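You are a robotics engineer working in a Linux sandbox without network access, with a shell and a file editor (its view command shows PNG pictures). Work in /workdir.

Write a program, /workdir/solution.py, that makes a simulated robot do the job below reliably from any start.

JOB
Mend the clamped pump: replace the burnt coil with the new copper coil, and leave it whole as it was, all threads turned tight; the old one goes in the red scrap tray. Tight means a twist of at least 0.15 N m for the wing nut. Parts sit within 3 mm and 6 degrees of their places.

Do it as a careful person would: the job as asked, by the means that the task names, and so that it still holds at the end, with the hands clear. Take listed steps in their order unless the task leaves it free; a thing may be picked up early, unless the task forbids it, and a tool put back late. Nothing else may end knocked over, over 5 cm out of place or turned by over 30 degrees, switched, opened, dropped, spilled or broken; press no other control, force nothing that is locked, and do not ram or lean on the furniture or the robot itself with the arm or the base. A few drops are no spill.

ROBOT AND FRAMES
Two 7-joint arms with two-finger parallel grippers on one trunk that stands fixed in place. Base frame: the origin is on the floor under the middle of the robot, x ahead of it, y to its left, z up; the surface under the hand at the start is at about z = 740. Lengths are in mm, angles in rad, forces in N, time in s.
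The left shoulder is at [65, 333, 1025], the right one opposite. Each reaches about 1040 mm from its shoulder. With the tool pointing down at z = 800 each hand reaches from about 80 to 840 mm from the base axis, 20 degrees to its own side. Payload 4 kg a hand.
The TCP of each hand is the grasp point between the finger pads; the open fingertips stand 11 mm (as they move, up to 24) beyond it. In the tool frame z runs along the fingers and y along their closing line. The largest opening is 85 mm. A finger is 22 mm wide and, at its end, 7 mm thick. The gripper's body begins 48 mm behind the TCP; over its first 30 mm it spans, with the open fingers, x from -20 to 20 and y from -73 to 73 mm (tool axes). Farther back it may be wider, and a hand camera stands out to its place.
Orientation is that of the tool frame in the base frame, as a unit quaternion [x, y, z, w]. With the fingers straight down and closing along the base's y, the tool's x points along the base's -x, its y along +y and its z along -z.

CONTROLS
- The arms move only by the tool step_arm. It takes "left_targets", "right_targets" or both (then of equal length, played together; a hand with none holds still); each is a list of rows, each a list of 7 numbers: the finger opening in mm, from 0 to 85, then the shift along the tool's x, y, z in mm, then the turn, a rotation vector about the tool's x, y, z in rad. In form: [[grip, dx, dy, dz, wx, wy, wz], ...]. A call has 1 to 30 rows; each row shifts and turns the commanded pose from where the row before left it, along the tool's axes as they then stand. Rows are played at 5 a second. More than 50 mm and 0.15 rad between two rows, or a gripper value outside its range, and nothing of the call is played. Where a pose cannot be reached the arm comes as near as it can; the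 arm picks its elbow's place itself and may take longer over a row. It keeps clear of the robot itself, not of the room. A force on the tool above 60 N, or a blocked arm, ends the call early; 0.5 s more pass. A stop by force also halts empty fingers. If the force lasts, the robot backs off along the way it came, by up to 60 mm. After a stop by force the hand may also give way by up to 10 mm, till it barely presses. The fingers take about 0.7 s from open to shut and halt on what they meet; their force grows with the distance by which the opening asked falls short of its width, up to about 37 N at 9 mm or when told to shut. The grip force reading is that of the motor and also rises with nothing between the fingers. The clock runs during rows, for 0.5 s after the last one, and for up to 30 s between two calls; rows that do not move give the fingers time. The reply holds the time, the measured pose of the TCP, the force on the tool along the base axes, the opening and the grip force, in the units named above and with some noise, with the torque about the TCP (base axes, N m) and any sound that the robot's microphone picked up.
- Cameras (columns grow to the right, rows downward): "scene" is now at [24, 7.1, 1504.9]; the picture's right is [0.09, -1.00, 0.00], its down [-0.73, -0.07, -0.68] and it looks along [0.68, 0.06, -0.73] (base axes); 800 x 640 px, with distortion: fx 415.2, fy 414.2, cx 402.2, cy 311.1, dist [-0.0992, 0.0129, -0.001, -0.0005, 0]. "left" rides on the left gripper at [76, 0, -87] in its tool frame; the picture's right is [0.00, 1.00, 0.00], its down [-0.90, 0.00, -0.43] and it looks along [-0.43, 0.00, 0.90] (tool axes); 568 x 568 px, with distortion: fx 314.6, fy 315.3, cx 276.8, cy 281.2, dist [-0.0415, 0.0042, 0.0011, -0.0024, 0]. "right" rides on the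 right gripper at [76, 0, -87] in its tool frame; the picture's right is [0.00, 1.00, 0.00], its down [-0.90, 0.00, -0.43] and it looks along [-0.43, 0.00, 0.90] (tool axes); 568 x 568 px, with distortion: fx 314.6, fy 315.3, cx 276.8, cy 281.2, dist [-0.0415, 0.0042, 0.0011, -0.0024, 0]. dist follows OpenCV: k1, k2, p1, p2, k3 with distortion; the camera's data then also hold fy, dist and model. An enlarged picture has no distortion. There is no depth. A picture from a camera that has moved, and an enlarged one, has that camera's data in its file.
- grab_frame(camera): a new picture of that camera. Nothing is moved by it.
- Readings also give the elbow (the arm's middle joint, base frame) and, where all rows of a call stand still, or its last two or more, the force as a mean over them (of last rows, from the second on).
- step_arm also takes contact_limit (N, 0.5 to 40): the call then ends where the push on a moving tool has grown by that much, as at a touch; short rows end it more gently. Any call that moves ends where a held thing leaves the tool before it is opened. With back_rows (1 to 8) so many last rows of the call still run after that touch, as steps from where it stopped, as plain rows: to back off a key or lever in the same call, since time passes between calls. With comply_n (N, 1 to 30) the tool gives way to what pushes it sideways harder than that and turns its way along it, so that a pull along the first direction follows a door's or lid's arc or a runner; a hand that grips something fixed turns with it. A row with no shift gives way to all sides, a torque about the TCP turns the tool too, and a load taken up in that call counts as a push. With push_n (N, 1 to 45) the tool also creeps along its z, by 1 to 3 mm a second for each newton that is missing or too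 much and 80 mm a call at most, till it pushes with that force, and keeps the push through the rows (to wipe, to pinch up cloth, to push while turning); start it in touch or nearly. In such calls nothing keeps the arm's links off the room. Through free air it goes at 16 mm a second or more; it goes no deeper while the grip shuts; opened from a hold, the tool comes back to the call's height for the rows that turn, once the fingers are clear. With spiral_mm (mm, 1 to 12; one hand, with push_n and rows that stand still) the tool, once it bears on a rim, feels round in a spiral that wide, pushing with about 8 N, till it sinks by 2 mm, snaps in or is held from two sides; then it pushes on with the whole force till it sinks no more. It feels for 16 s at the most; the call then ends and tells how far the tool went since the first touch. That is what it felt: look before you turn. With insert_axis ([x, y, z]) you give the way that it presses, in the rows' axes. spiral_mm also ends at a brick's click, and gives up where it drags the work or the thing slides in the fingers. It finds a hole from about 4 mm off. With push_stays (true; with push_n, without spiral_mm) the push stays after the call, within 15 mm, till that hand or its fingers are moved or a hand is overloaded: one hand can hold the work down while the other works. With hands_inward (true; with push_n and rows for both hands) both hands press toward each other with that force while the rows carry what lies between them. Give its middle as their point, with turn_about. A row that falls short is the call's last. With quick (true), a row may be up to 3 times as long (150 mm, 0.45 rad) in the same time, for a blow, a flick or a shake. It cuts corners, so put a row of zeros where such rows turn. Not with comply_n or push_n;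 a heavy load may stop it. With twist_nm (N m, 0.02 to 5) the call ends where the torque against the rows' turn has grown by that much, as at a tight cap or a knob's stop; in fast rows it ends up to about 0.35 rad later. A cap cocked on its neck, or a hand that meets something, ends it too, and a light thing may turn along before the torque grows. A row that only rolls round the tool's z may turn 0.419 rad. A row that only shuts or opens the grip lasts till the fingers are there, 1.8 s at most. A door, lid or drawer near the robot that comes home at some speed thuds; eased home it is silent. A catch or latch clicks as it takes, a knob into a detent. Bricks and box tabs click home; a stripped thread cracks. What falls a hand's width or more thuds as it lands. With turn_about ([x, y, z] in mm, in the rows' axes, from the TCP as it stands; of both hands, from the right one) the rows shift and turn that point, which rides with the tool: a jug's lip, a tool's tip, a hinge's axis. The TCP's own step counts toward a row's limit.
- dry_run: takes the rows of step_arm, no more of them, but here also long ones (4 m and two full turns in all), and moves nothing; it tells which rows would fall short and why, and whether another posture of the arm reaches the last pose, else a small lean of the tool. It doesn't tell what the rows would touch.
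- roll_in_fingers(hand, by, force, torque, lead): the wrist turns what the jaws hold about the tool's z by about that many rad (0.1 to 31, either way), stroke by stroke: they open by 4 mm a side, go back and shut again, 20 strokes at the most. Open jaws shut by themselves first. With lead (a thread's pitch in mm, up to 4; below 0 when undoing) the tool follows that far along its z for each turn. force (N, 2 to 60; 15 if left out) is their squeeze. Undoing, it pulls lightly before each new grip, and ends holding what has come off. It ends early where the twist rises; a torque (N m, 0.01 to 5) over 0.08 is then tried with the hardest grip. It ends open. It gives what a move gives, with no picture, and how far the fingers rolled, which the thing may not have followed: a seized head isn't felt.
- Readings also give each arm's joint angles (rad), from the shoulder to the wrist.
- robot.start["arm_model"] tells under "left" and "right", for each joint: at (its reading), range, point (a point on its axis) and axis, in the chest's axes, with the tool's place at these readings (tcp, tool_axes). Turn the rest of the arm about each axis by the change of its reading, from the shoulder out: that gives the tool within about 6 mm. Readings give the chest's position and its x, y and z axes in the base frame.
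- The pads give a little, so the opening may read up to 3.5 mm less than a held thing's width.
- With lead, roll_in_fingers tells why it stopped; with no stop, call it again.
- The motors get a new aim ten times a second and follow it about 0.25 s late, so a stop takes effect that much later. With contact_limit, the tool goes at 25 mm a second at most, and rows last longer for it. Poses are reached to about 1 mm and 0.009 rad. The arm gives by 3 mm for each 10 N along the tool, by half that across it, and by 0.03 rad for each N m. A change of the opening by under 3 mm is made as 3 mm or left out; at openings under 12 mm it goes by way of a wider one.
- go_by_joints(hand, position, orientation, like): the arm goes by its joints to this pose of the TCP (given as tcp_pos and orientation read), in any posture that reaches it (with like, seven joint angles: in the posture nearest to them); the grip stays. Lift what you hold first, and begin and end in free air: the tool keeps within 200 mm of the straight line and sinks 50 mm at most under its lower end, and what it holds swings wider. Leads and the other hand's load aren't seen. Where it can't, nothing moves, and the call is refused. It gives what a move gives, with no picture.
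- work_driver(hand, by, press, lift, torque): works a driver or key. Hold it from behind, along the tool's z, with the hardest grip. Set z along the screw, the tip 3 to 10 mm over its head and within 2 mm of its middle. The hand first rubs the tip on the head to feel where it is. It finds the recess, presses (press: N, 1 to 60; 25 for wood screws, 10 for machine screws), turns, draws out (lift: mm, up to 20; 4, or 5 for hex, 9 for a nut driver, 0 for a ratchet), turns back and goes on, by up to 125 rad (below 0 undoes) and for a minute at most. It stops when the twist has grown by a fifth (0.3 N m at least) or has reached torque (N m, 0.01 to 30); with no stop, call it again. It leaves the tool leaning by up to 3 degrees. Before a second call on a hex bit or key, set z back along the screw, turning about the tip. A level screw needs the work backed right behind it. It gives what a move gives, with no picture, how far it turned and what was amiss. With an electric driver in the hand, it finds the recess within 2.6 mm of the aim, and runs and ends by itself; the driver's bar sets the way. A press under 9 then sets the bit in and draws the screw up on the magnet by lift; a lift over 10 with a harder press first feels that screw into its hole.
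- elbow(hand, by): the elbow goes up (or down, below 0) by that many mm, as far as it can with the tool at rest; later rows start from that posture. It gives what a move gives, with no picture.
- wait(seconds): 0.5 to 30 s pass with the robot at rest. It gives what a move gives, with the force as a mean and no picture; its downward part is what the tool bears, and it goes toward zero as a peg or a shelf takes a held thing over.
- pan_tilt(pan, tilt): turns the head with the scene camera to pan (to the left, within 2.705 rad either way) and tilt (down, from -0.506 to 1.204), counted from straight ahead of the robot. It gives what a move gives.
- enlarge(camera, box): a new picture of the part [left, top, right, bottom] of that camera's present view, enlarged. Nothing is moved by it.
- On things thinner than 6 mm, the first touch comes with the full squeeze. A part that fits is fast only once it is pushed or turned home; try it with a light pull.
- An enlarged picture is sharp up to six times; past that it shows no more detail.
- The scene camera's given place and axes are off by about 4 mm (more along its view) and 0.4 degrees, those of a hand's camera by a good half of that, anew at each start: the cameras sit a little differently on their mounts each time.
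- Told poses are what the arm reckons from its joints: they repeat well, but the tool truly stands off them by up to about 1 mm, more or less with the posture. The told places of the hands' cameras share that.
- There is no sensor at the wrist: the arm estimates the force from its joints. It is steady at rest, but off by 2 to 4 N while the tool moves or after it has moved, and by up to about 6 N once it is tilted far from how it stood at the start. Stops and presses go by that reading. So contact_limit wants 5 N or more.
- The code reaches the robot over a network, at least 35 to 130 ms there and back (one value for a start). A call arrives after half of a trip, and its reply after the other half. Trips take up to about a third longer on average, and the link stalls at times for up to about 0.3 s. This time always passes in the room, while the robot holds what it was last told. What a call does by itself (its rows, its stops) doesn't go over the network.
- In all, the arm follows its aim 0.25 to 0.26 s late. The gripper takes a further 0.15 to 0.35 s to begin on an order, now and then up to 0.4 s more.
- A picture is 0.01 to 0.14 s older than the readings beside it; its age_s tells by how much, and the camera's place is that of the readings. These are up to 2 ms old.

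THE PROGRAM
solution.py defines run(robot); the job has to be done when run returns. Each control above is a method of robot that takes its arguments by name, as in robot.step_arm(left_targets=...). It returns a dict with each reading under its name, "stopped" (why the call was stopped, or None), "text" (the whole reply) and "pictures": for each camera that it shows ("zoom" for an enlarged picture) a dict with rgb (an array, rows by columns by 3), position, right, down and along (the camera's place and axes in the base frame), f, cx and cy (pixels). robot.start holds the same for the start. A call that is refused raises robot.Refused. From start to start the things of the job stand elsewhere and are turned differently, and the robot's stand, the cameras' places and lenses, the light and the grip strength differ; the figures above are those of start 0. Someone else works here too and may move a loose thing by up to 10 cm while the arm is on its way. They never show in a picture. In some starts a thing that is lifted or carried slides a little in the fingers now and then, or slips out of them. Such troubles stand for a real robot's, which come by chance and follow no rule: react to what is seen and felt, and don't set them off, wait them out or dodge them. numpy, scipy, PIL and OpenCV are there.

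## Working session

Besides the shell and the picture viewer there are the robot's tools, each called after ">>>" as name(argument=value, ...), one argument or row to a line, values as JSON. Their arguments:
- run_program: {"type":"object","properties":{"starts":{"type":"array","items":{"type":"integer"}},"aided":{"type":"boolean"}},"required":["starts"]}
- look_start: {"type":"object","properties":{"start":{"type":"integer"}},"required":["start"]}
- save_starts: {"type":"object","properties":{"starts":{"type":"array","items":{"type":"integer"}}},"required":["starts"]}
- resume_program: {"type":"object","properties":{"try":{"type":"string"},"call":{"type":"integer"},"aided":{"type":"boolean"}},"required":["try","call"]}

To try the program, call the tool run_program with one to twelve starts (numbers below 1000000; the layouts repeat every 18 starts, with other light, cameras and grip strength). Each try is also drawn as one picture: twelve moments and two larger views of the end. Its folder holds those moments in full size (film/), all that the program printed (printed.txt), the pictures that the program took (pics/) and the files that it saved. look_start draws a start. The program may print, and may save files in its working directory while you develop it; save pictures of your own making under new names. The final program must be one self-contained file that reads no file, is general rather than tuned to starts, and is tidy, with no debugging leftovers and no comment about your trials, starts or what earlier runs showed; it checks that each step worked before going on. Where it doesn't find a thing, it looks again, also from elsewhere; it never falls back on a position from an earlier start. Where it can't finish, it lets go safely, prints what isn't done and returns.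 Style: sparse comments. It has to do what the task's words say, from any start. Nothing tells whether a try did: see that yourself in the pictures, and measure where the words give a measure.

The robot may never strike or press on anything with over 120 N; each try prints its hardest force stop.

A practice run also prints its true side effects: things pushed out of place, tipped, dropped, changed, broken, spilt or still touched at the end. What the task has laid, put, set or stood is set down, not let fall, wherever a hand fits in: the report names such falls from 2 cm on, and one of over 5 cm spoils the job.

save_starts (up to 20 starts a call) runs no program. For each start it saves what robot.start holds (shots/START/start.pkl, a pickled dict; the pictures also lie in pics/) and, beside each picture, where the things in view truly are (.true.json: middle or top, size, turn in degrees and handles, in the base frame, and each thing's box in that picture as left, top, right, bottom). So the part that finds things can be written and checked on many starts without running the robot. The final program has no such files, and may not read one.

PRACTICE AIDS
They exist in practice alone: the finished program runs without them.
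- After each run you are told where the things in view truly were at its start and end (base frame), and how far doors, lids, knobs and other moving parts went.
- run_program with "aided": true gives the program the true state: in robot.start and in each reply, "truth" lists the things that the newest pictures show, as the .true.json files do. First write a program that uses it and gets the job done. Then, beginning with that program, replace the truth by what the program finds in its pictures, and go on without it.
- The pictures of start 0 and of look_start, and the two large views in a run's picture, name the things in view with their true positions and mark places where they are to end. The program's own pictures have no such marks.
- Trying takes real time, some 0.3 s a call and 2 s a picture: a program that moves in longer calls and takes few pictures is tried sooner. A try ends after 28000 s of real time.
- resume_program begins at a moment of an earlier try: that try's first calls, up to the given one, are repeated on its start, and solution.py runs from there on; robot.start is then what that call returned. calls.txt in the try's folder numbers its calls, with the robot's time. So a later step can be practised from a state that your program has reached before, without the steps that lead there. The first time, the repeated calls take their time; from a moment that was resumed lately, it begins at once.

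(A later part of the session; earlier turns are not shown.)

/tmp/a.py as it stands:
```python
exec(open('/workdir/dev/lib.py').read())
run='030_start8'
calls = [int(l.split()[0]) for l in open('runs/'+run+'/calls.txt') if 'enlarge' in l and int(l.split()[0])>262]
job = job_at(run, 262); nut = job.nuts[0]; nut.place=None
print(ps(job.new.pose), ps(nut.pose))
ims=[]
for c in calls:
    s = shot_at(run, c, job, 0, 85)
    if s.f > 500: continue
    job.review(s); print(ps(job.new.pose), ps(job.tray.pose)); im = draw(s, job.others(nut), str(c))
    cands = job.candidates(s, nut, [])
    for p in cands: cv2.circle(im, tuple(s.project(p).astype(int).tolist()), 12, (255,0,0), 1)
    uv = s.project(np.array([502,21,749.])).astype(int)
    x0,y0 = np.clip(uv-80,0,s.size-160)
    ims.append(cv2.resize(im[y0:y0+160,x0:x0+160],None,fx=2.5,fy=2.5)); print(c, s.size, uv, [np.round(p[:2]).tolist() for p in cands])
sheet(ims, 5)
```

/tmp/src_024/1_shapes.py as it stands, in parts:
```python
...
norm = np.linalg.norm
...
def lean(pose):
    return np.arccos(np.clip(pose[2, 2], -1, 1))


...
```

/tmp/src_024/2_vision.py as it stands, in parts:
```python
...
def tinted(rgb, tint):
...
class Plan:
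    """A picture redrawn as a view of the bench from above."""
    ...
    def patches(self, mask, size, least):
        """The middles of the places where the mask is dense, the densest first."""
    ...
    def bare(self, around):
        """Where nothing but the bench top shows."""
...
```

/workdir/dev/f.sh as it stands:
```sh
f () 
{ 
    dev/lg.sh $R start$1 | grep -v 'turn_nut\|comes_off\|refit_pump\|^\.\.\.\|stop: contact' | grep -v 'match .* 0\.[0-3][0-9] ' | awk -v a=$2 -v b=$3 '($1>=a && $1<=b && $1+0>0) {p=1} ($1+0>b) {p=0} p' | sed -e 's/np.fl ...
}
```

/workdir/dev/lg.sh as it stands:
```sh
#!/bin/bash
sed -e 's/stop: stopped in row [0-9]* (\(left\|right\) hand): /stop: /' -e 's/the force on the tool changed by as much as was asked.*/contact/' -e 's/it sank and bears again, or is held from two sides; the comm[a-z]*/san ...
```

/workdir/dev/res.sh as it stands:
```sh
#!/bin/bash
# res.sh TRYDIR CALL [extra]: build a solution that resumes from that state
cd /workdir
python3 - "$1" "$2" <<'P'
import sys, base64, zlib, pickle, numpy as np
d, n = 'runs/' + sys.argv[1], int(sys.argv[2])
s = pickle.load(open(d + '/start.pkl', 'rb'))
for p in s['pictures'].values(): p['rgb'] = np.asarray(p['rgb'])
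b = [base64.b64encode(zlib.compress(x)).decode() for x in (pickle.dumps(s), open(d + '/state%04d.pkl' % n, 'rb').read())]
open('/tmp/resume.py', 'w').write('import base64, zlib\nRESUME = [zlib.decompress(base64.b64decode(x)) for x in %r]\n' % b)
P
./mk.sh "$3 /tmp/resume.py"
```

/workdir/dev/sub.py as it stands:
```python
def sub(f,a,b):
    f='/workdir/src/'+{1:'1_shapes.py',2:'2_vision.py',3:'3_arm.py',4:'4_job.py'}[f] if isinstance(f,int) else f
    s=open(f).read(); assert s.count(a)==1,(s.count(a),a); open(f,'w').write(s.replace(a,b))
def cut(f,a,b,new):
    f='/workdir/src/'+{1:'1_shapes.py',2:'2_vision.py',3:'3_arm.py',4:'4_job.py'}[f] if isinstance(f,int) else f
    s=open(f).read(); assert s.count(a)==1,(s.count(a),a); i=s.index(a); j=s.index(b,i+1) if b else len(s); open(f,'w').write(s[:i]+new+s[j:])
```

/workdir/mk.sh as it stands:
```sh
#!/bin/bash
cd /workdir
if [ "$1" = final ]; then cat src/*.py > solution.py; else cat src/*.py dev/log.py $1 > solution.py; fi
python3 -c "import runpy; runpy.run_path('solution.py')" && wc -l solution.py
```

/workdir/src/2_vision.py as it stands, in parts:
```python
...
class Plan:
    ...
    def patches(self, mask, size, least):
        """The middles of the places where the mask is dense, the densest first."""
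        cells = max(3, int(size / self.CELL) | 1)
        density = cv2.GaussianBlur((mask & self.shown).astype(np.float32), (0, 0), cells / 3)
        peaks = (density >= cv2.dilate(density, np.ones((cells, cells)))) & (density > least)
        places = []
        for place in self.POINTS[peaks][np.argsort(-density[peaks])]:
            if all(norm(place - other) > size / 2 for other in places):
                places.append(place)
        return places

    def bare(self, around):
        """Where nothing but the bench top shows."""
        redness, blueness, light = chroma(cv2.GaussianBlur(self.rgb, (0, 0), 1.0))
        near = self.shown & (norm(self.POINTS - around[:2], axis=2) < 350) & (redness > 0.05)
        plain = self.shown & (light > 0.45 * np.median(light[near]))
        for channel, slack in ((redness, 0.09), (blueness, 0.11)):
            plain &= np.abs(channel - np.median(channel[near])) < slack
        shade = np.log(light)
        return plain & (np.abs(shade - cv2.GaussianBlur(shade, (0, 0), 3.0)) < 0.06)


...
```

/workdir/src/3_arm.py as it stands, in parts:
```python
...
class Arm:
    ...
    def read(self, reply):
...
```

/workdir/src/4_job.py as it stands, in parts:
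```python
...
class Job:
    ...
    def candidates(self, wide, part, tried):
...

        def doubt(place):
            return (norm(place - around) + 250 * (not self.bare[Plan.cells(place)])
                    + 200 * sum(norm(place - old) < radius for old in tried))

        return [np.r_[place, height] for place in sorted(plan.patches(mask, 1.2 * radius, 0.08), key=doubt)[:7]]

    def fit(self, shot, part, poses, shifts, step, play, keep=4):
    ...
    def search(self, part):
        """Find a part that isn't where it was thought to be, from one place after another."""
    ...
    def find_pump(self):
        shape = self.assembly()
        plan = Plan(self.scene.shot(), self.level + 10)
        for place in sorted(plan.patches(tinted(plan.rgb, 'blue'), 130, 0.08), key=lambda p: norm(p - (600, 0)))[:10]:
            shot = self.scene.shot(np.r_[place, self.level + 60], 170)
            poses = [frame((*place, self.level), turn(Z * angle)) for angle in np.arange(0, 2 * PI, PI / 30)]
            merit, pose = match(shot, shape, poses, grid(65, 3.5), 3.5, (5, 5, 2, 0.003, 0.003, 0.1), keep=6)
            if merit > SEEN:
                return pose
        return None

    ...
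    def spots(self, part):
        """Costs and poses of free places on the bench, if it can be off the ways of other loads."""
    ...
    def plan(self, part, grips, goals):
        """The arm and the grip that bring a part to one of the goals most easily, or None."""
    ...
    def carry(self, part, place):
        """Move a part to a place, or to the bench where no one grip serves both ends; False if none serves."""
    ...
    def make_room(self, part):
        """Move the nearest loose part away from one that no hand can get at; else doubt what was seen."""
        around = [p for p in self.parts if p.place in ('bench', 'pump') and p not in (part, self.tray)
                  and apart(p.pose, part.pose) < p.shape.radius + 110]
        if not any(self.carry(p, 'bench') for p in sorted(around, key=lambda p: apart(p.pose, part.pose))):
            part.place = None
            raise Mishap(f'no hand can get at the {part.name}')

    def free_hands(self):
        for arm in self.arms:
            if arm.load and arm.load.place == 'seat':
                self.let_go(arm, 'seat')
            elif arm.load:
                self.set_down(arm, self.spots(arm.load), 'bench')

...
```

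View /tmp/m.png

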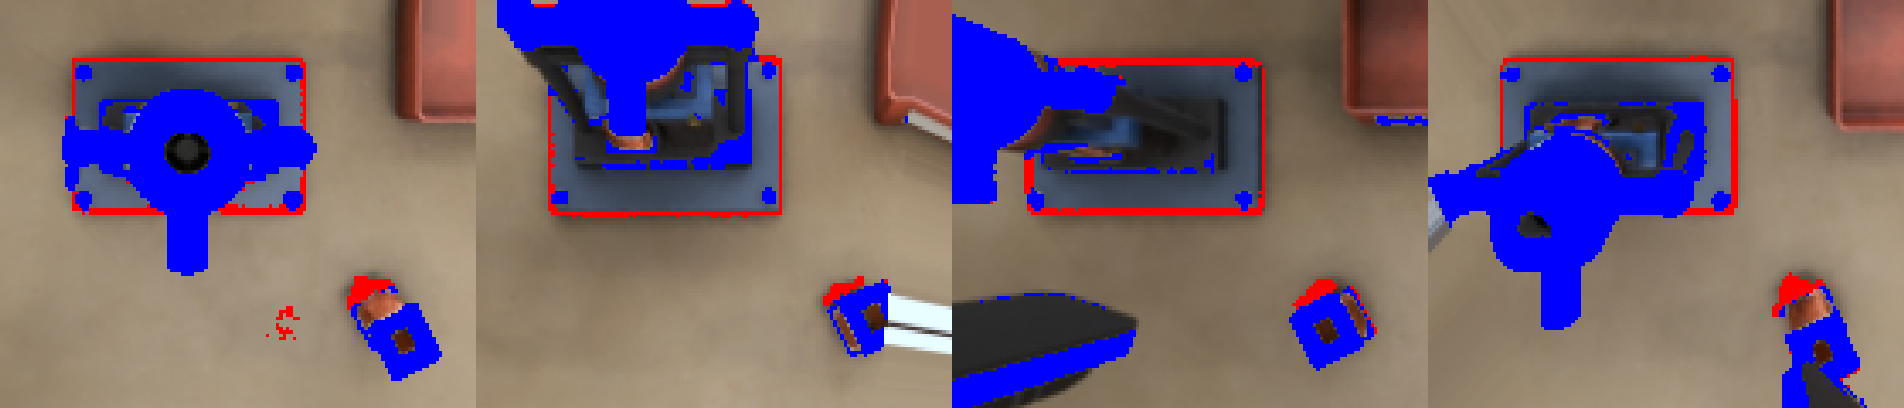

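```bash
cd /workdir; python3 - <<'E'
exec(open('/workdir/dev/sub.py').read())
cut(2, '        """The middles of the places where the mask is dense', '    def bare(', '''        """The middles and densities of the places where the mask is dense, the densest first."""
        cells = max(3, int(size / self.CELL) | 1)
        density = cv2.GaussianBlur((mask & self.shown).astype(np.float32), (0, 0), cells / 3)
        peaks = (density >= cv2.dilate(density, np.ones((cells, cells)))) & (density > least)
        found = []
        for place in self.POINTS[peaks][np.argsort(-density[peaks])]:
            if all(norm(place - other) > size / 2 for other, _ in found):
                found.append((place, density[self.cells(place)]))
        return found

''')
sub(4, """        def doubt(place):
            return (norm(place - around) + 250 * (not self.bare[Plan.cells(place)])
                    + 200 * sum(norm(place - old) < radius for old in tried))

        return [np.r_[place, height] for place in sorted(plan.patches(mask, 1.2 * radius, 0.08), key=doubt)[:7]]
""", """        doubts = [(norm(place - around) + 250 * (not self.bare[Plan.cells(place)]) + 800 * max(0, 0.45 - density)
                   + 200 * sum(norm(place - old) < radius for old in tried), place)
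                  for place, density in plan.patches(mask, 1.2 * radius, 0.08)]
        return [np.r_[place, height] for _, place in sorted(doubts, key=rank)[:7]]
""")
sub(4, """        for place in sorted(plan.patches(tinted(plan.rgb, 'blue'), 130, 0.08), key=lambda p: norm(p - (600, 0)))[:10]:
""", """        places = [place for place, _ in plan.patches(tinted(plan.rgb, 'blue'), 130, 0.08)]
        for place in sorted(places, key=lambda place: norm(place - (600, 0)))[:10]:
""")
E
python3 /tmp/a.py | grep '^[0-9]'; ls dev; cat > dev/exp3.py <<'E'

# ==== dev: recover a lost part and stand it in the open
def _exp(self):
    part = {'nut': self.nuts[0], 'housing': self.housing}['nut']
    for n in range(8):
        try:
            self.free_hands()
            if part.place is None: self.search(part)
            if part.place != 'pump' and lean(part.pose) < 0.05 and self.plan(part, part.kind.grips, self.spots(part)): break
            if not self.carry(part, 'bench'): self.make_room(part)
        except Mishap as m: print('Trying again:', m)
Job.steps = lambda self: [('exp', functools.partial(_exp, self))]
E
ls runs/030_start8/state* | tail -2; dev/res.sh 030_start8 262 dev/exp3.py
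```

```text
266 [568 568] [411 231] [[565.0, 115.0], [565.0, 188.0], [565.0, 88.0], [655.0, 440.0], [482.0, 80.0], [552.0, 472.0], [658.0, 65.0]]
275 [568 568] [206  55] [[562.0, 192.0], [562.0, 108.0], [562.0, 140.0], [552.0, 472.0], [565.0, 70.0], [602.0, 530.0], [612.0, 65.0]]
284 [568 568] [231 360] [[562.0, 165.0], [562.0, 210.0], [638.0, 65.0], [820.0, -82.0], [832.0, -90.0], [842.0, -82.0], [842.0, -95.0]]
293 [568 568] [545 289] [[568.0, 135.0], [565.0, 210.0], [395.0, 142.0], [550.0, 470.0], [640.0, 472.0], [598.0, 528.0], [638.0, 528.0]]
302 [568 568] [340 236] [[562.0, 165.0], [565.0, 152.0], [565.0, 140.0], [565.0, 122.0], [565.0, 110.0], [568.0, 65.0], [558.0, 462.0]]
311 [568 568] [345 448] [[560.0, 90.0], [655.0, 342.0], [698.0, 365.0], [682.0, 405.0], [558.0, 470.0], [630.0, 502.0], [595.0, 560.0]]
320 [568 568] [120 215] [[560.0, 148.0], [562.0, 230.0], [562.0, 72.0], [602.0, 62.0], [332.0, -128.0], [365.0, -135.0], [150.0, 168.0]]
329 [568 568] [ 594 -124] [[562.0, 232.0], [568.0, 152.0], [660.0, 442.0], [535.0, 210.0], [562.0, 465.0], [630.0, 498.0], [505.0, 235.0]]
338 [568 568] [179 296] [[572.0, 65.0], [562.0, 88.0], [612.0, 62.0], [240.0, 92.0], [225.0, 78.0], [508.0, 20.0], [895.0, -112.0]]
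aid.py
base.py
col.py
dims.py
drop.py
e1.py
e2.py
e3.py
e4.py
e5.py
e6.py
e7.py
exp.py
exp2.py
f.sh
g.sh
geo.py
gym.py
hunteval.py
lg.sh
lib.py
log.py
mont.py
res.sh
sub.py
sum.sh
t1.py
t2.py
t3.py
t4.py
tip.py
v1.py
runs/030_start8/state0262.pkl
runs/030_start8/state0345.pkl
1806 solution.py
```

>>> resume_program(
  try="030_start8",
  call=262,
  aided=true,
)

```text
start 8: the program ran to its end; ended at 518 s after 8 calls; force stops 1, the hardest at 68 N; side effects: none; picture: runs/031_start8/film.png
truly, at the start (base frame, mm): copper coil middle [618.0, 171.0, 783.0], turned -90.0 degrees; new copper coil middle [479.0, 5.0, 759.0], turned -59.0 degrees; terminal bridge middle [618.0, 150.0, 807.0], turned -90.0 degrees; rotor housing middle [618.0, 150.0, 833.0], turned -90.0 degrees; seal ring middle [618.0, 150.0, 848.0], turned -90.0 degrees; volute cover middle [604.0, 150.0, 875.0], turned -90.0 degrees; wing nut middle [618.0, 203.0, 867.0], turned -90.0 degrees; wing nut middle [618.0, 97.0, 867.0], turned -90.0 degrees; burnt coil middle [618.0, 129.0, 783.0], turned -90.0 degrees; red scrap tray top [678.0, -70.0, 744.0], turned -90.0 degrees; shop towel middle [618.0, -277.0, 759.0], its own corners [[591.0, -244.0, 741.0], [561.0, -373.0, 743.0], [695.0, -323.0, 741.0], [605.0, -174.0, 741.0]], 18% lying open; red scrap tray middle [678.0, -70.0, 757.0], turned -90.0 degrees
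truly, at the end (base frame, mm): copper coil middle [618.0, 171.0, 783.0], turned -90.0 degrees; new copper coil middle [480.0, 5.0, 759.0], turned -63.0 degrees; terminal bridge middle [618.0, 150.0, 807.0], turned -90.0 degrees; rotor housing middle [618.0, 150.0, 833.0], turned -90.0 degrees; seal ring middle [618.0, 150.0, 848.0], turned -90.0 degrees; volute cover middle [604.0, 150.0, 875.0], turned -90.0 degrees; wing nut middle [618.0, 203.0, 867.0], turned -90.0 degrees; wing nut middle [525.0, 276.0, 749.0], turned -169.0 degrees; burnt coil middle [618.0, 129.0, 783.0], turned -90.0 degrees; red scrap tray top [678.0, -70.0, 744.0], turned -90.0 degrees; thumb nut middle [526.0, 523.0, 759.0], turned -90.0 degrees; thumb nut middle [526.0, 573.0, 759.0], turned -90.0 degrees; thumb nut middle [526.0, 623.0, 759.0], turned -90.0 degrees; thumb nut middle [526.0, 673.0, 759.0], turned -90.0 degrees; spinner cap middle [581.0, 565.0, 763.0], turned -90.0 degrees
```

```bash
cd /workdir; R=031; source dev/f.sh; f 8 262 600 | head -60
```

```text
262 search right wing nut
263 stop: ['heard: thud'] 
266 match COIL 0.85 (tint 0.82) [483. 5.5 740. ] y26.9 l0.0
268 match NUT 0.77 (tint 0.87) [525.4 276.2 739.7] y100.7 l0.0
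268 search right wing nut -> bench [525.4 276.2 739.7] y-79.3 l0.0 TRUE [525.0, 276.0] foot 740.0 y-79.0 t0
268 plan right wing nut -> 2 128 left w3.2 flaw 0.0 low 0 slant -0 roll -0 -> lean 0
270 END
```

```bash
cd /workdir && wc -l src/*.py && cat mk.sh && cat src/1_shapes.py src/2_vision.py
```

```text
  269 src/1_shapes.py
  299 src/2_vision.py
  149 src/3_arm.py
  933 src/4_job.py
 1650 total
#!/bin/bash
cd /workdir
if [ "$1" = final ]; then cat src/*.py > solution.py; else cat src/*.py dev/log.py $1 > solution.py; fi
python3 -c "import runpy; runpy.run_path('solution.py')" && wc -l solution.py
"""Replace the burnt coil of the clamped pump.

Things are found by fitting wire models of them to enlarged camera pictures.
Poses are 4x4 matrices in mm; a part's origin is the middle of its underside.
"""
import contextlib
import copy
import functools
import itertools
import operator

import cv2
import numpy as np
from scipy.spatial.transform import Rotation

PI = np.pi
X, Y, Z = np.eye(3)
inv = np.linalg.inv
norm = np.linalg.norm
rank = operator.itemgetter(0)


# ---------------------------------------------------------------- geometry

def unit(v):
    return v / np.maximum(norm(v, axis=-1, keepdims=True), 1e-9)


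def wrap(angle):
    return (angle + PI) % (2 * PI) - PI


def turn(vector):
    return Rotation.from_rotvec(vector).as_matrix()


def rotvec(matrix):
    return Rotation.from_matrix(matrix[:3, :3]).as_rotvec()


def frame(point=(0, 0, 0), axes=np.eye(3)):
    pose = np.eye(4)
    pose[:3, :3], pose[:3, 3] = axes, point
    return pose


def apply(pose, points):
    return np.asarray(points, float) @ pose[:3, :3].T + pose[:3, 3]


def raised(pose, height):
    return frame(Z * height) @ pose


def nudged(pose, shift, spin, centre):
    """The pose turned about a point, then shifted, both in base axes."""
    return frame(centre + shift, turn(spin)) @ frame(-centre) @ pose


def spun(pose, angle, axis=Z):
    return nudged(pose, 0, axis * angle, pose[:3, 3])


def apart(a, b):
    """The level distance of two poses."""
    return norm(a[:2, 3] - b[:2, 3])


def angle_about(axis, a, b):
    return np.arctan2(axis @ np.cross(a, b), a @ b)


def downward(yaw, pitch=0.0):
    """Tool axes with the fingers down; at no yaw they close along y."""
    return turn(Z * yaw) @ turn(Y * pitch) @ np.diag([-1.0, 1.0, -1.0])


def heading(pose):
    return np.arctan2(pose[1, 0] - pose[0, 1], pose[0, 0] + pose[1, 1])


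def lean(pose):
    return np.arccos(np.clip(pose[2, 2], -1, 1))


def levelled(pose):
    return frame(pose[:3, 3], turn(Z * heading(pose)))


def slant(tool):
    """How far a tool is tipped about its closing line; its camera is on top where that is above zero."""
    return np.arctan2(tool[2, 0], -tool[2, 2])


def fan(reach, step):
    """Values to both sides of zero, the smallest first."""
    ticks = np.arange(-np.ceil(reach / step), np.ceil(reach / step) + 1) * step
    return ticks[np.argsort(np.abs(ticks))]


def grid(reach, step, u=X, v=Y):
    ticks = fan(reach, step)
    a, b = (m.ravel() for m in np.meshgrid(ticks, ticks))
    keep = np.hypot(a, b) <= reach + step / 2
    return np.outer(a[keep], u) + np.outer(b[keep], v)


# ------------------------------------------------------------------ shapes

class Prism:
    """A convex outline drawn out along z; a hole has rims but no body."""

    def __init__(self, outline, z0, z1, tint=None, hole=False):
        a = np.array(outline, float)
        if np.sum(a[:, 0] * np.roll(a[:, 1], -1) - a[:, 1] * np.roll(a[:, 0], -1)) < 0:
            a = a[::-1]
        b, count = np.roll(a, -1, 0), len(a)
        side = unit(np.c_[b[:, 1] - a[:, 1], a[:, 0] - b[:, 0], np.zeros(count)])
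        up = np.tile(Z, (count, 1))
        a0, b0, a1, b1 = (np.c_[q, np.full(count, z)] for z in (z0, z1) for q in (a, b))
        self.tint, self.hole = tint, hole
        self.normals = np.r_[side, [Z, -Z]]
        self.offsets = np.r_[np.sum(side * a0, 1), z1, -z0]
        # An edge is its two ends and the normals of its two faces.
        if hole:
            edges = [(a1, b1, up, up), (a0, b0, -up, -up)]
        else:
            edges = [(a1, b1, side, up), (a0, b0, side, -up), (a0, a1, side, np.roll(side, 1, 0))]
        self.edges = np.concatenate(edges, 1)

    def at(self, pose):
        other = copy.copy(self)
        other.normals = self.normals @ pose[:3, :3].T
        other.offsets = self.offsets + other.normals @ pose[:3, 3]
        other.edges = self.edges @ pose[:3, :3].T
        other.edges[:2] += pose[:3, 3]
        return other


def box(x, y, half_x, half_y, z0, z1, tint=None, hole=False, corner=0):
    arc = np.linspace(0, PI / 2, 5 if corner else 1)
    outline = [(x + sx * (half_x - corner + corner * np.cos(t)), y + sy * (half_y - corner + corner * np.sin(t)))
               for sx, sy in ((1, 1), (-1, 1), (-1, -1), (1, -1)) for t in arc[::sx * sy]]
    return Prism(outline, z0, z1, tint, hole)


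def disc(x, y, radius, z0, z1, tint=None, hole=False, sides=None):
    sides = sides or (16 if radius < 5 else 24 if radius < 12 else 40)
    t = np.arange(sides) * 2 * PI / sides
    radius *= 1 + (PI / sides) ** 2 / 3
    return Prism(np.c_[x + radius * np.cos(t), y + radius * np.sin(t)], z0, z1, tint, hole)


class Shape:
    """Prisms that form one rigid thing, with points along their edges."""

    def __init__(self, prisms, spacing=1.5):
        self.prisms = prisms
        self.solids = [p for p in prisms if not p.hole]
        a, b, first, second = np.concatenate([p.edges for p in prisms], 1)
        counts = np.maximum(1, np.round(norm(b - a, axis=1) / spacing)).astype(int)
        i = np.repeat(np.arange(len(a)), counts)
        t = np.concatenate([(np.arange(c) + 0.5) / c for c in counts])[:, None]
        points = a[i] + t * (b - a)[i]
        buried = sum(((points @ s.normals.T - s.offsets).max(1) < -0.3) for s in self.solids) > 0
        order = np.random.default_rng(0).permutation(np.flatnonzero(~buried))
        i = i[order]
        self.points, self.tangents = points[order], unit(b - a)[i]
        self.faces = first[i], second[i]
        bend = np.sum(first[i] * second[i], 1)
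        self.rounded = (bend > 0.9) & (bend < 0.9999)
        self.middle = (a.min(0) + a.max(0)) / 2
        self.radius = norm(a - self.middle, axis=1).max()

    def entry(self, origins, rays, slack=0.2):
        """For each solid, at which multiple of its ray each line enters it."""
        found = []
        for solid in self.solids:
            rate = rays @ solid.normals.T
            rate[np.abs(rate) < 1e-9] = 1e-9
            t = (solid.offsets - slack - origins @ solid.normals.T) / rate
            near = np.where(rate < 0, t, 0).max(1).clip(0)
            found.append(np.where(near < np.where(rate > 0, t, np.inf).min(1), near, np.inf))
        return np.array(found)

    def hides(self, points, eye):
        return self.entry(points, eye - points).min(0) < 1

    def facing(self, eye, most):
        """Indices of the edge points that show from a place."""
        first, second = (np.sum((eye - self.points) * n, 1) > 0 for n in self.faces)
        i = np.flatnonzero(np.where(self.rounded, first != second, first | second))[:most]
        return i[~self.hides(self.points[i], eye)]

    def gaps(self, points):
        """Roughly, the distances of the points from the body; below zero inside it."""
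        return np.min([(points @ s.normals.T - s.offsets).max(1) for s in self.solids], 0)


def joined(members):
    return Shape([p.at(pose) for shape, pose in members for p in shape.prisms], 2.0)


BOTH = (-1, 1)
ACROSS_X = frame(axes=np.c_[Y, Z, X])
ACROSS_Y = frame(axes=np.c_[X, Z, -Y])
STUD_Y, STUD_TOP, LEG_Y, PLATE = 53.0, 127.0, 21.0, 9.5

STAND = Shape(
    [box(0, 0, 54.8, 84.8, 0, PLATE, 'blue'), box(0, 0, 25.9, 62.4, PLATE, 23.5), box(0, 0, 16.8, 2, 23.5, 62)]
    + [disc(46 * s, 76 * t, 4.45, PLATE, 12.6, sides=6) for s in BOTH for t in BOTH]
    + [p for s in BOTH for p in (disc(0, STUD_Y * s, 6.35, 23.5, 96), disc(0, STUD_Y * s, 2.85, 96, 126.6),
                                 box(0, LEG_Y * s, 8.85, 6.75, 23.5, 89.7))], 2.0)


def coil_shape(flange, wire):
    return Shape([box(0, 0, 19, 17, 0, 1.8, flange), box(0, 0, 19, 17, 36.2, 38, flange),
                  box(0, 0, 17.5, 15.6, 1.8, 36.2, wire, corner=6), box(0, 0, 9.4, 7.45, 0, 38, hole=True)], 1.0)


COIL, BURNT_COIL = coil_shape('pale', 'red'), coil_shape('dark', 'dark')
COIL_BODY = Shape([box(0, 0, 19, 17, 0, 38)])
BRIDGE = Shape(
    [box(0, 0, 16.95, 37.9, 0, 8.9, 'blue')]
    + [p for s in BOTH for p in (box(0, LEG_Y * s, 9.7, 7.8, 0, 8.9, hole=True), box(0, 27 * s, 23, 3, 4.2, 4.8))], 1.0)
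RING = Shape([disc(0, 0, 26.45, 0, 7.7, 'red'), disc(0, 0, 21.15, 0, 7.75)], 1.0)
HUB = Shape([disc(0, 0, 5.8, 38, 52.2, 'pale')])
BARE_HOUSING = Shape(
    [disc(0, 0, 13.2, 0, 23.5, 'dark'), disc(0, 0, 27.8, 23.5, 31.3, 'dark'), box(0, 0, 6.9, 47, 23.5, 30.7, 'dark')]
    + [p for s in BOTH for p in (disc(0, STUD_Y * s, 8.9, 23.5, 39, 'dark'),
                                 disc(0, STUD_Y * s, 3.35, 23.5, 39, hole=True))] + HUB.prisms)
HOUSING = Shape(BARE_HOUSING.prisms + [p.at(frame(31.3 * Z)) for p in RING.prisms])
COVER = Shape(
    [disc(0, 0, 28, 0, 21.8, 'pale'), disc(0, 0, 13.9, 21.8, 46, 'pale'), disc(0, 0, 15.2, 39.5, 41.5, 'pale'),
     disc(0, 0, 10.8, 23, 46, hole=True), disc(0, 0, 24, 0, 18, hole=True),
     disc(0, 10.7, 8.5, -56, -20, 'pale').at(ACROSS_X)]
    + [p for s in BOTH for p in (box(0, 37 * s, 7, 11, 0, 5.7, 'pale'), disc(0, STUD_Y * s, 9, 0, 5.7, 'pale'),
                                 disc(0, STUD_Y * s, 3.4, 0, 5.7, hole=True))])
NUT = Shape(
    [disc(0, 0, 6.7, 0, 9, 'pale'), disc(0, 0, 3.3, 0, 9, hole=True)]
    + [Prism([(5.1 * s, 2.5), (14 * s, 7.6), (15.15 * s, 18), (9.3 * s, 18), (5.1 * s, 9)], -1.5, 1.5).at(ACROSS_Y)
       for s in BOTH], 0.6)
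TRAY_FLOOR = 4.0
TRAY = Shape([box(0, 0, 65, 50, 2, 34.3, 'red', corner=8), box(0, 0, 62.4, 47.4, 2, 34.3, hole=True, corner=6)], 2.5)
TRAY_WALLS = Shape([box(0, 0, 65, 50, 0, TRAY_FLOOR)]
                   + [p for s in BOTH for p in (box(63 * s, 0, 2, 50, 0, 35), box(0, 48 * s, 65, 2, 0, 35))], 5.0)


def fingertip(opening):
    """How far the fingertips stand beyond the TCP; they swing out as they shut."""
    return np.sqrt(57.5 ** 2 - (opening / 2 - 5.7) ** 2) - 33


@functools.lru_cache(None)
def hand_shape(opening, whole=True):
    """The gripper in the tool frame; whole, with its camera and the wrist."""
    tip, half = fingertip(opening), opening / 2
    prisms = [box(0, 0, 20, 37, -100, -48 if whole else -58)]
    if whole:
        prisms += [disc(0, 0, 42, -140, -78, sides=16), disc(0, 0, 48, -300, -140, sides=16),
                   box(80, 0, 22, 20, -120, -76), box(50, 0, 25, 48, -185, -140)]
    for s in BOTH:
        finger = [(half + 7, tip - 8), (half + 12, tip - 12), (half + 18, tip - 40), (half + 31, tip - 55),
                  (half + 31, tip - 68), (half + 1, tip - 55), (half + 1, tip - 37)]
        link = [(half + 1, tip - 42), (half + 12, tip - 42), (half + 31, -80), (7, -80)]
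        prisms += [box(0, s * (half + 3.5), 11, 3.5, tip - 37.5, tip),
                   Prism(np.array(finger) * [s, 1], -13.5, 13.5).at(ACROSS_X),
                   Prism(np.array(link) * [s, 1], -20, 20).at(ACROSS_X)]
    return Shape(prisms, 5.0)


# ------------------------------------------------------------------ vision

def chroma(rgb):
    """Redness, blueness and lightness of colours."""
    r, g, b = np.moveaxis(rgb.astype(np.float32) + 4, -1, 0)
    return np.log(r / g), np.log(b / g), g


def tinted(rgb, tint):
    redness, blueness, light = chroma(rgb)
    warmth = redness - blueness
    if tint == 'red':
        return (redness > 0.33) & (light > 20)
    if tint == 'blue':
        return (warmth < -0.06) & (redness < 0.02) & (blueness > 0)
    if tint == 'pale':
        return (np.abs(warmth) < 0.24) & (redness > -0.2) & (light > 55)
    return (light < 60) | ((light < 150) & (warmth < 0.24))


def white_balance(rgb):
    """The gains that make the lightest things in a picture grey."""
    pixels = cv2.blur(np.asarray(rgb), (3, 3)).reshape(-1, 3)
    pixels = pixels[pixels.max(1) < 250]
    white = np.median(pixels[pixels.min(1) >= np.percentile(pixels.min(1), 98)], 0)
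    return np.clip(white[1] / white, 0.85, 1.2)


def camera_pose(picture):
    return frame(picture['position'], np.c_[picture['right'], picture['down'], picture['along']])


class Shot:
    """An undistorted picture, its camera, and the known things that may hide others."""

    def __init__(self, picture, mount, gains=1.0, blockers=()):
        self.rgb = np.uint8(np.minimum(np.asarray(picture['rgb']) * gains, 255))
        self.f, self.centre = picture['f'], np.array([picture['cx'], picture['cy']])
        self.told = camera_pose(picture)
        self.pose = self.told @ mount
        self.blockers = list(blockers)
        self.size = np.array(self.rgb.shape[1::-1])
        self.tone = np.sqrt(self.rgb.astype(np.float32) * 255)
        self.smooth = cv2.GaussianBlur(self.tone, (0, 0), 1.0)

    @property
    def eye(self):
        return self.pose[:3, 3]

    def project(self, points):
        local = apply(inv(self.pose), points)
        return self.centre + self.f * local[..., :2] / np.maximum(local[..., 2:], 1)

    def rays(self, uv):
        return np.c_[(uv - self.centre) / self.f, np.ones(len(uv))] @ self.pose[:3, :3].T

    def inside(self, uv, border=3):
        return ((uv >= border) & (uv < self.size - border)).all(-1)

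    def scale(self, point):
        """Pixels to the mm at a point."""
        return self.f / max((point - self.eye) @ self.pose[:3, 2], 10)

    def sample(self, image, uv):
        uv = uv.astype(np.float32)
        return cv2.remap(image, uv[..., 0], uv[..., 1], cv2.INTER_LINEAR, borderMode=cv2.BORDER_REPLICATE)

    def blocked(self, points, others=()):
        hidden = np.zeros(len(points), bool)
        for shape, pose in [*self.blockers, *others]:
            back = inv(pose)
            hidden |= shape.hides(apply(back, points), apply(back, self.eye))
        return hidden

    def outline(self, shape, pose, others=(), most=1500):
        """The visible edge points of a thing, their pixels and the edges' normals there."""
        i = shape.facing(apply(inv(pose), self.eye), most)
        points, tangents = apply(pose, shape.points[i]), shape.tangents[i] @ pose[:3, :3].T
        uv = self.project(points)
        along = self.project(points + 0.1 * tangents) - uv
        clear = ~self.blocked(points, others)
        keep = clear & self.inside(uv) & (norm(along, axis=1) > 0.02 * self.scale(apply(pose, shape.middle)))
        keep &= clear.sum() > 0.3 * len(clear)  # a sliver would fit anywhere
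        return points[keep], uv[keep], unit(along[keep])[:, ::-1] * [1, -1]

    def edges_near(self, uv, normals, reach):
        """How far along each normal an edge lies, and how clear it is (0 to 1)."""
        steps = np.arange(-np.ceil(reach) - 1, np.ceil(reach) + 1.1, 0.5)
        line = uv[:, None] + steps[:, None] * normals[:, None]
        tangents = normals[:, None, ::-1] * [1, -1]
        left, mid, right = (self.sample(self.smooth, line + a * tangents) for a in (-1.5, 0, 1.5))
        profile = (left + mid + right) / 3
        across = norm(profile[:, 2:] - profile[:, :-2], axis=2)
        lengthwise = norm(right - left, axis=2)[:, 2:-2] / 3
        inner, steps = across[:, 1:-1], steps[2:-2]
        peak = (inner >= across[:, 2:]) & (inner > across[:, :-2]) & (inner > 2 * lengthwise) & (inner > 2.5)
        merit = peak * np.minimum(inner, 20) * np.exp(-(1.3 * steps / reach) ** 2)
        i, j = np.arange(len(uv)), merit.argmax(1)
        a, b, c = across[i, j], across[i, j + 1], across[i, j + 2]
        offset = steps[j] + np.clip(0.25 * (a - c) / np.minimum(a - 2 * b + c, -1e-6), -0.5, 0.5)
        return offset, peak[i, j] * np.minimum(b / 10, 1)

    def edge_maps(self, shrink):
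        """How much each pixel of a shrunk copy looks like an edge, for eight directions."""
        small = cv2.resize(self.tone, None, fx=shrink, fy=shrink, interpolation=cv2.INTER_AREA)
        small = cv2.GaussianBlur(small, (0, 0), 0.7)
        gx, gy = (cv2.Sobel(small, cv2.CV_32F, a, 1 - a) / 8 for a in (1, 0))
        total = (gx * gx + gy * gy).sum(2) + 1e-6
        maps = []
        for angle in np.arange(8) * PI / 8:
            energy = ((np.cos(angle) * gx + np.sin(angle) * gy) ** 2).sum(2).astype(np.float32)
            response = energy / (energy + 25) * (energy / total) ** 4
            response = (response + cv2.dilate(response, np.ones((3, 3)))) / 2
            maps.append(np.pad(response - 0.6 * cv2.GaussianBlur(response, (0, 0), 6), 1))
        return np.array(maps)

    def tint_share(self, shape, pose, others=()):
        """The share of a thing's visible surface that has the colour it should."""
        middle = apply(pose, shape.middle)
        uv = self.project(middle) + grid(1, 0.06)[:, :2] * shape.radius * self.scale(middle)
        uv = uv[self.inside(uv)]
        if not len(uv):
            return 0.0
        rays, back = self.rays(uv), inv(pose)
        t = shape.entry(apply(back, self.eye)[None], rays @ back[:3, :3].T, 0.6)
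        hit = np.flatnonzero(np.isfinite(t.min(0)))
        hit = hit[~self.blocked(self.eye + rays[hit] * t.min(0)[hit, None], others)]
        tints = np.array([s.tint or '' for s in shape.solids])[t.argmin(0)[hit]]
        rgb = self.rgb[uv[hit, 1].astype(int), uv[hit, 0].astype(int)]
        good = sum(tinted(rgb[tints == name], name).sum() for name in set(tints) - {''})
        return good / (np.sum(tints != '') + 3)


def scan(shot, shape, poses, shifts, step, others=(), keep=4):
    """The best few of all the poses at all the shifts, judged by the picture's edges."""
    shrink = min(1.0, 1.6 / (step * shot.scale(apply(poses[0], shape.middle))))
    maps = shot.edge_maps(shrink)
    rows, cols = maps.shape[1:]
    moves = (shifts @ shot.pose[:3, :3]).astype(np.float32)
    found = []
    for pose in poses:
        points, _, normals = shot.outline(shape, pose, others, 320)
        if len(points) < 12:
            continue
        way = np.round(np.arctan2(normals[:, 1], normals[:, 0]) * 8 / PI).astype(int) % 8
        x, y, z = (apply(inv(shot.pose), points).astype(np.float32)[:, None] + moves).transpose(2, 0, 1)
        u, v = (np.clip(a / z * (shot.f * shrink) + np.float32((c + 0.5) * shrink + 1), 0, top - 1).astype(np.int32)
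                for a, c, top in ((x, shot.centre[0], cols), (y, shot.centre[1], rows)))
        weight = 1 / (np.bincount(way)[way] + len(way) / 8)  # one long edge must not outvote the rest
        score = weight.astype(np.float32) @ maps[way[:, None], v, u] * len(way) / (len(way) + 20)
        found.append((score.max(), frame(shifts[score.argmax()]) @ pose))
    best = []
    for _, pose in sorted(found, key=rank, reverse=True):
        probe = shape.points[:30]
        if all(norm(apply(pose, probe) - apply(other, probe), axis=1).mean() > 1.5 * step for other in best):
            best.append(pose)
            if len(best) == keep:
                break
    return best


def pull(shot, shape, pose, reach, others=()):
    """Edge points, their misfit in pixels, its weight, and its change with a shift of the point."""
    points, uv, normals = shot.outline(shape, pose, others)
    if not len(points):
        return points, np.zeros(0), np.zeros(0), points
    reach = max(2.0, reach * shot.scale(apply(pose, shape.middle)))
    offset, clarity = shot.edges_near(uv, normals, reach)
    x, y, z = apply(inv(shot.pose), points).T
    slope = np.c_[normals, -(normals[:, 0] * x + normals[:, 1] * y) / z] * (shot.f / z)[:, None]
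    return points, offset, clarity / (1 + (2.5 * offset / reach) ** 2) / 9, slope @ shot.pose[:3, :3].T


def refine(shot, shape, pose, play, reach, others=(), axes=np.eye(3)):
    """Fit a pose to the edges; play is how freely it may shift and turn along the axes."""
    spread = np.kron(np.eye(2), axes) * np.asarray(play, float)
    start, centre, state = pose, apply(pose, shape.middle), np.zeros(6)
    for share in (1, 0.8, 0.6, 0.4, 0.3, 0.2):
        points, offset, weight, slope = pull(shot, shape, pose, reach * share, others)
        rate = np.c_[slope, np.cross(points - apply(pose, shape.middle), slope)] @ spread
        state += np.linalg.solve(rate.T @ (rate * weight[:, None]) + np.eye(6), rate.T @ (weight * offset) - state)
        pose = nudged(start, *np.split(spread @ state, 2), centre)
    return pose


def agreement(shot, shape, pose, others=()):
    """The share of a thing's edges that the picture shows where the pose puts them; all directions count alike."""
    _, uv, normals = shot.outline(shape, pose, others)
    if not len(uv):
        return 0.0
    near = max(1.2, 0.35 * shot.scale(apply(pose, shape.middle)))
    offset, clarity = shot.edges_near(uv, normals, 1.5 * near)
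    shown = normals.T * np.minimum(2 * clarity, 1) * (np.abs(offset) < near)
    return np.sqrt(abs(np.linalg.det(shown @ normals @ inv(normals.T @ normals + 10 * np.eye(2)))))


def cuts_into(shape, pose, others):
    return any(np.mean(body.gaps(apply(inv(at) @ pose, shape.points[:300])) < -2) > 0.05
               or body is shape and apart(at, pose) < 6 for body, at in others)


def match(shot, shape, poses, shifts, step, play, others=(), axes=np.eye(3), keep=4):
    """The merit and the pose of the best fit of a thing near the poses, of which the first is the likeliest."""
    best = (0.0, poses[0])
    for pose in [poses[0], *scan(shot, shape, poses, shifts, step, others, keep)]:
        pose = refine(shot, shape, pose, play, 1.5 * step, others, axes)
        merit = agreement(shot, shape, pose, others) * min(1.0, 0.3 + 1.4 * shot.tint_share(shape, pose, others))
        if merit > best[0] and not cuts_into(shape, pose, others):
            best = (merit, pose)
    return best


def calibrate(shots, shape, pose):
    """Fit a hand camera's mount and a thing's pose to several shots of the thing."""
    spread = np.r_[2.5, 2.5, 3.5, [0.005] * 3, 8, 8, 3, 0.0005, 0.0005, 0.03, [0.4] * 3 * len(shots)]
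    state, start, mount = np.zeros(len(spread)), pose, np.eye(4)
    for reach in (5, 4, 3, 3, 2.5, 2, 1.5, 1.5, 1, 1, 0.7, 0.5, 0.4):
        stiffness, force = np.eye(len(state)), -state
        for k, shot in enumerate(shots):
            points, offset, weight, slope = pull(shot, shape, pose, reach)
            rate = np.zeros((len(points), len(state)))
            rate[:, :3] = -slope @ shot.pose[:3, :3]
            rate[:, 3:6] = -np.cross(points - shot.eye, slope) @ shot.pose[:3, :3]
            rate[:, 6:12] = np.c_[slope, np.cross(points - pose[:3, 3], slope)]
            rate[:, 12 + 3 * k:15 + 3 * k] = -slope
            rate *= spread
            stiffness = stiffness + rate.T @ (rate * weight[:, None])
            force = force + rate.T @ (weight * offset)
        state = state + np.linalg.solve(stiffness, force)
        value = np.split(state * spread, len(state) // 3)
        mount, pose = frame(value[0], turn(value[1])), nudged(start, value[2], value[3], start[:3, 3])
        for shot, sag in zip(shots, value[4:]):
            shot.pose = frame(sag) @ shot.told @ mount
    return mount, pose


class Plan:
    """A picture redrawn as a view of the bench from above."""

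    CELL = 2.5
    POINTS = np.stack(np.meshgrid(np.arange(150, 950, CELL), np.arange(-650, 750, CELL), indexing='ij'), -1)

    def __init__(self, shot, height):
        uv = shot.project(np.dstack([self.POINTS, np.full(self.POINTS.shape[:2], height)]))
        self.shown = shot.inside(uv)
        self.rgb = shot.sample(cv2.GaussianBlur(shot.rgb, (0, 0), 0.8), uv)

    @classmethod
    def cells(cls, points):
        """The rows and columns in which points lie."""
        index = np.round((points[..., :2] - cls.POINTS[0, 0]) / cls.CELL).astype(int)
        return tuple(np.clip(index, 0, np.array(cls.POINTS.shape[:2]) - 1).T)

    def patches(self, mask, size, least):
        """The middles and densities of the places where the mask is dense, the densest first."""
        cells = max(3, int(size / self.CELL) | 1)
        density = cv2.GaussianBlur((mask & self.shown).astype(np.float32), (0, 0), cells / 3)
        peaks = (density >= cv2.dilate(density, np.ones((cells, cells)))) & (density > least)
        found = []
        for place in self.POINTS[peaks][np.argsort(-density[peaks])]:
            if all(norm(place - other) > size / 2 for other, _ in found):
                found.append((place, density[self.cells(place)]))
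        return found

    def bare(self, around):
        """Where nothing but the bench top shows."""
        redness, blueness, light = chroma(cv2.GaussianBlur(self.rgb, (0, 0), 1.0))
        near = self.shown & (norm(self.POINTS - around[:2], axis=2) < 350) & (redness > 0.05)
        plain = self.shown & (light > 0.45 * np.median(light[near]))
        for channel, slack in ((redness, 0.09), (blueness, 0.11)):
            plain &= np.abs(channel - np.median(channel[near])) < slack
        shade = np.log(light)
        return plain & (np.abs(shade - cv2.GaussianBlur(shade, (0, 0), 3.0)) < 0.06)


class Camera:
    """One of the robot's cameras; its mount is the error of the place that it is told to have."""

    def __init__(self, robot, name):
        picture = robot.start['pictures'][name]
        self.robot, self.name = robot, name
        self.f, self.centre = picture['f'], np.array([picture['cx'], picture['cy']])
        self.size = np.array(np.shape(picture['rgb'])[1::-1])
        self.pose, self.mount, self.gains = camera_pose(picture), np.eye(4), white_balance(picture['rgb'])

    def shot(self, point=None, radius=None, blockers=()):
        """The whole view, or the part of it around a point."""
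        corner, size = np.zeros(2), self.size
        if point is not None:
            local = apply(inv(self.pose @ self.mount), point)
            scale = self.f / max(local[2], 30)
            size = np.full(2, np.clip(2 * radius * scale, self.size.min() / 6, self.size.min()))
            corner = np.clip(self.centre + scale * local[:2] - size / 2, 0, self.size - size)
        reply = self.robot.enlarge(camera=self.name, box=[int(v) for v in (*corner, *(corner + size))])
        shot = Shot(reply['pictures']['zoom'], self.mount, self.gains, blockers)
        self.pose = shot.told
        return shot
```

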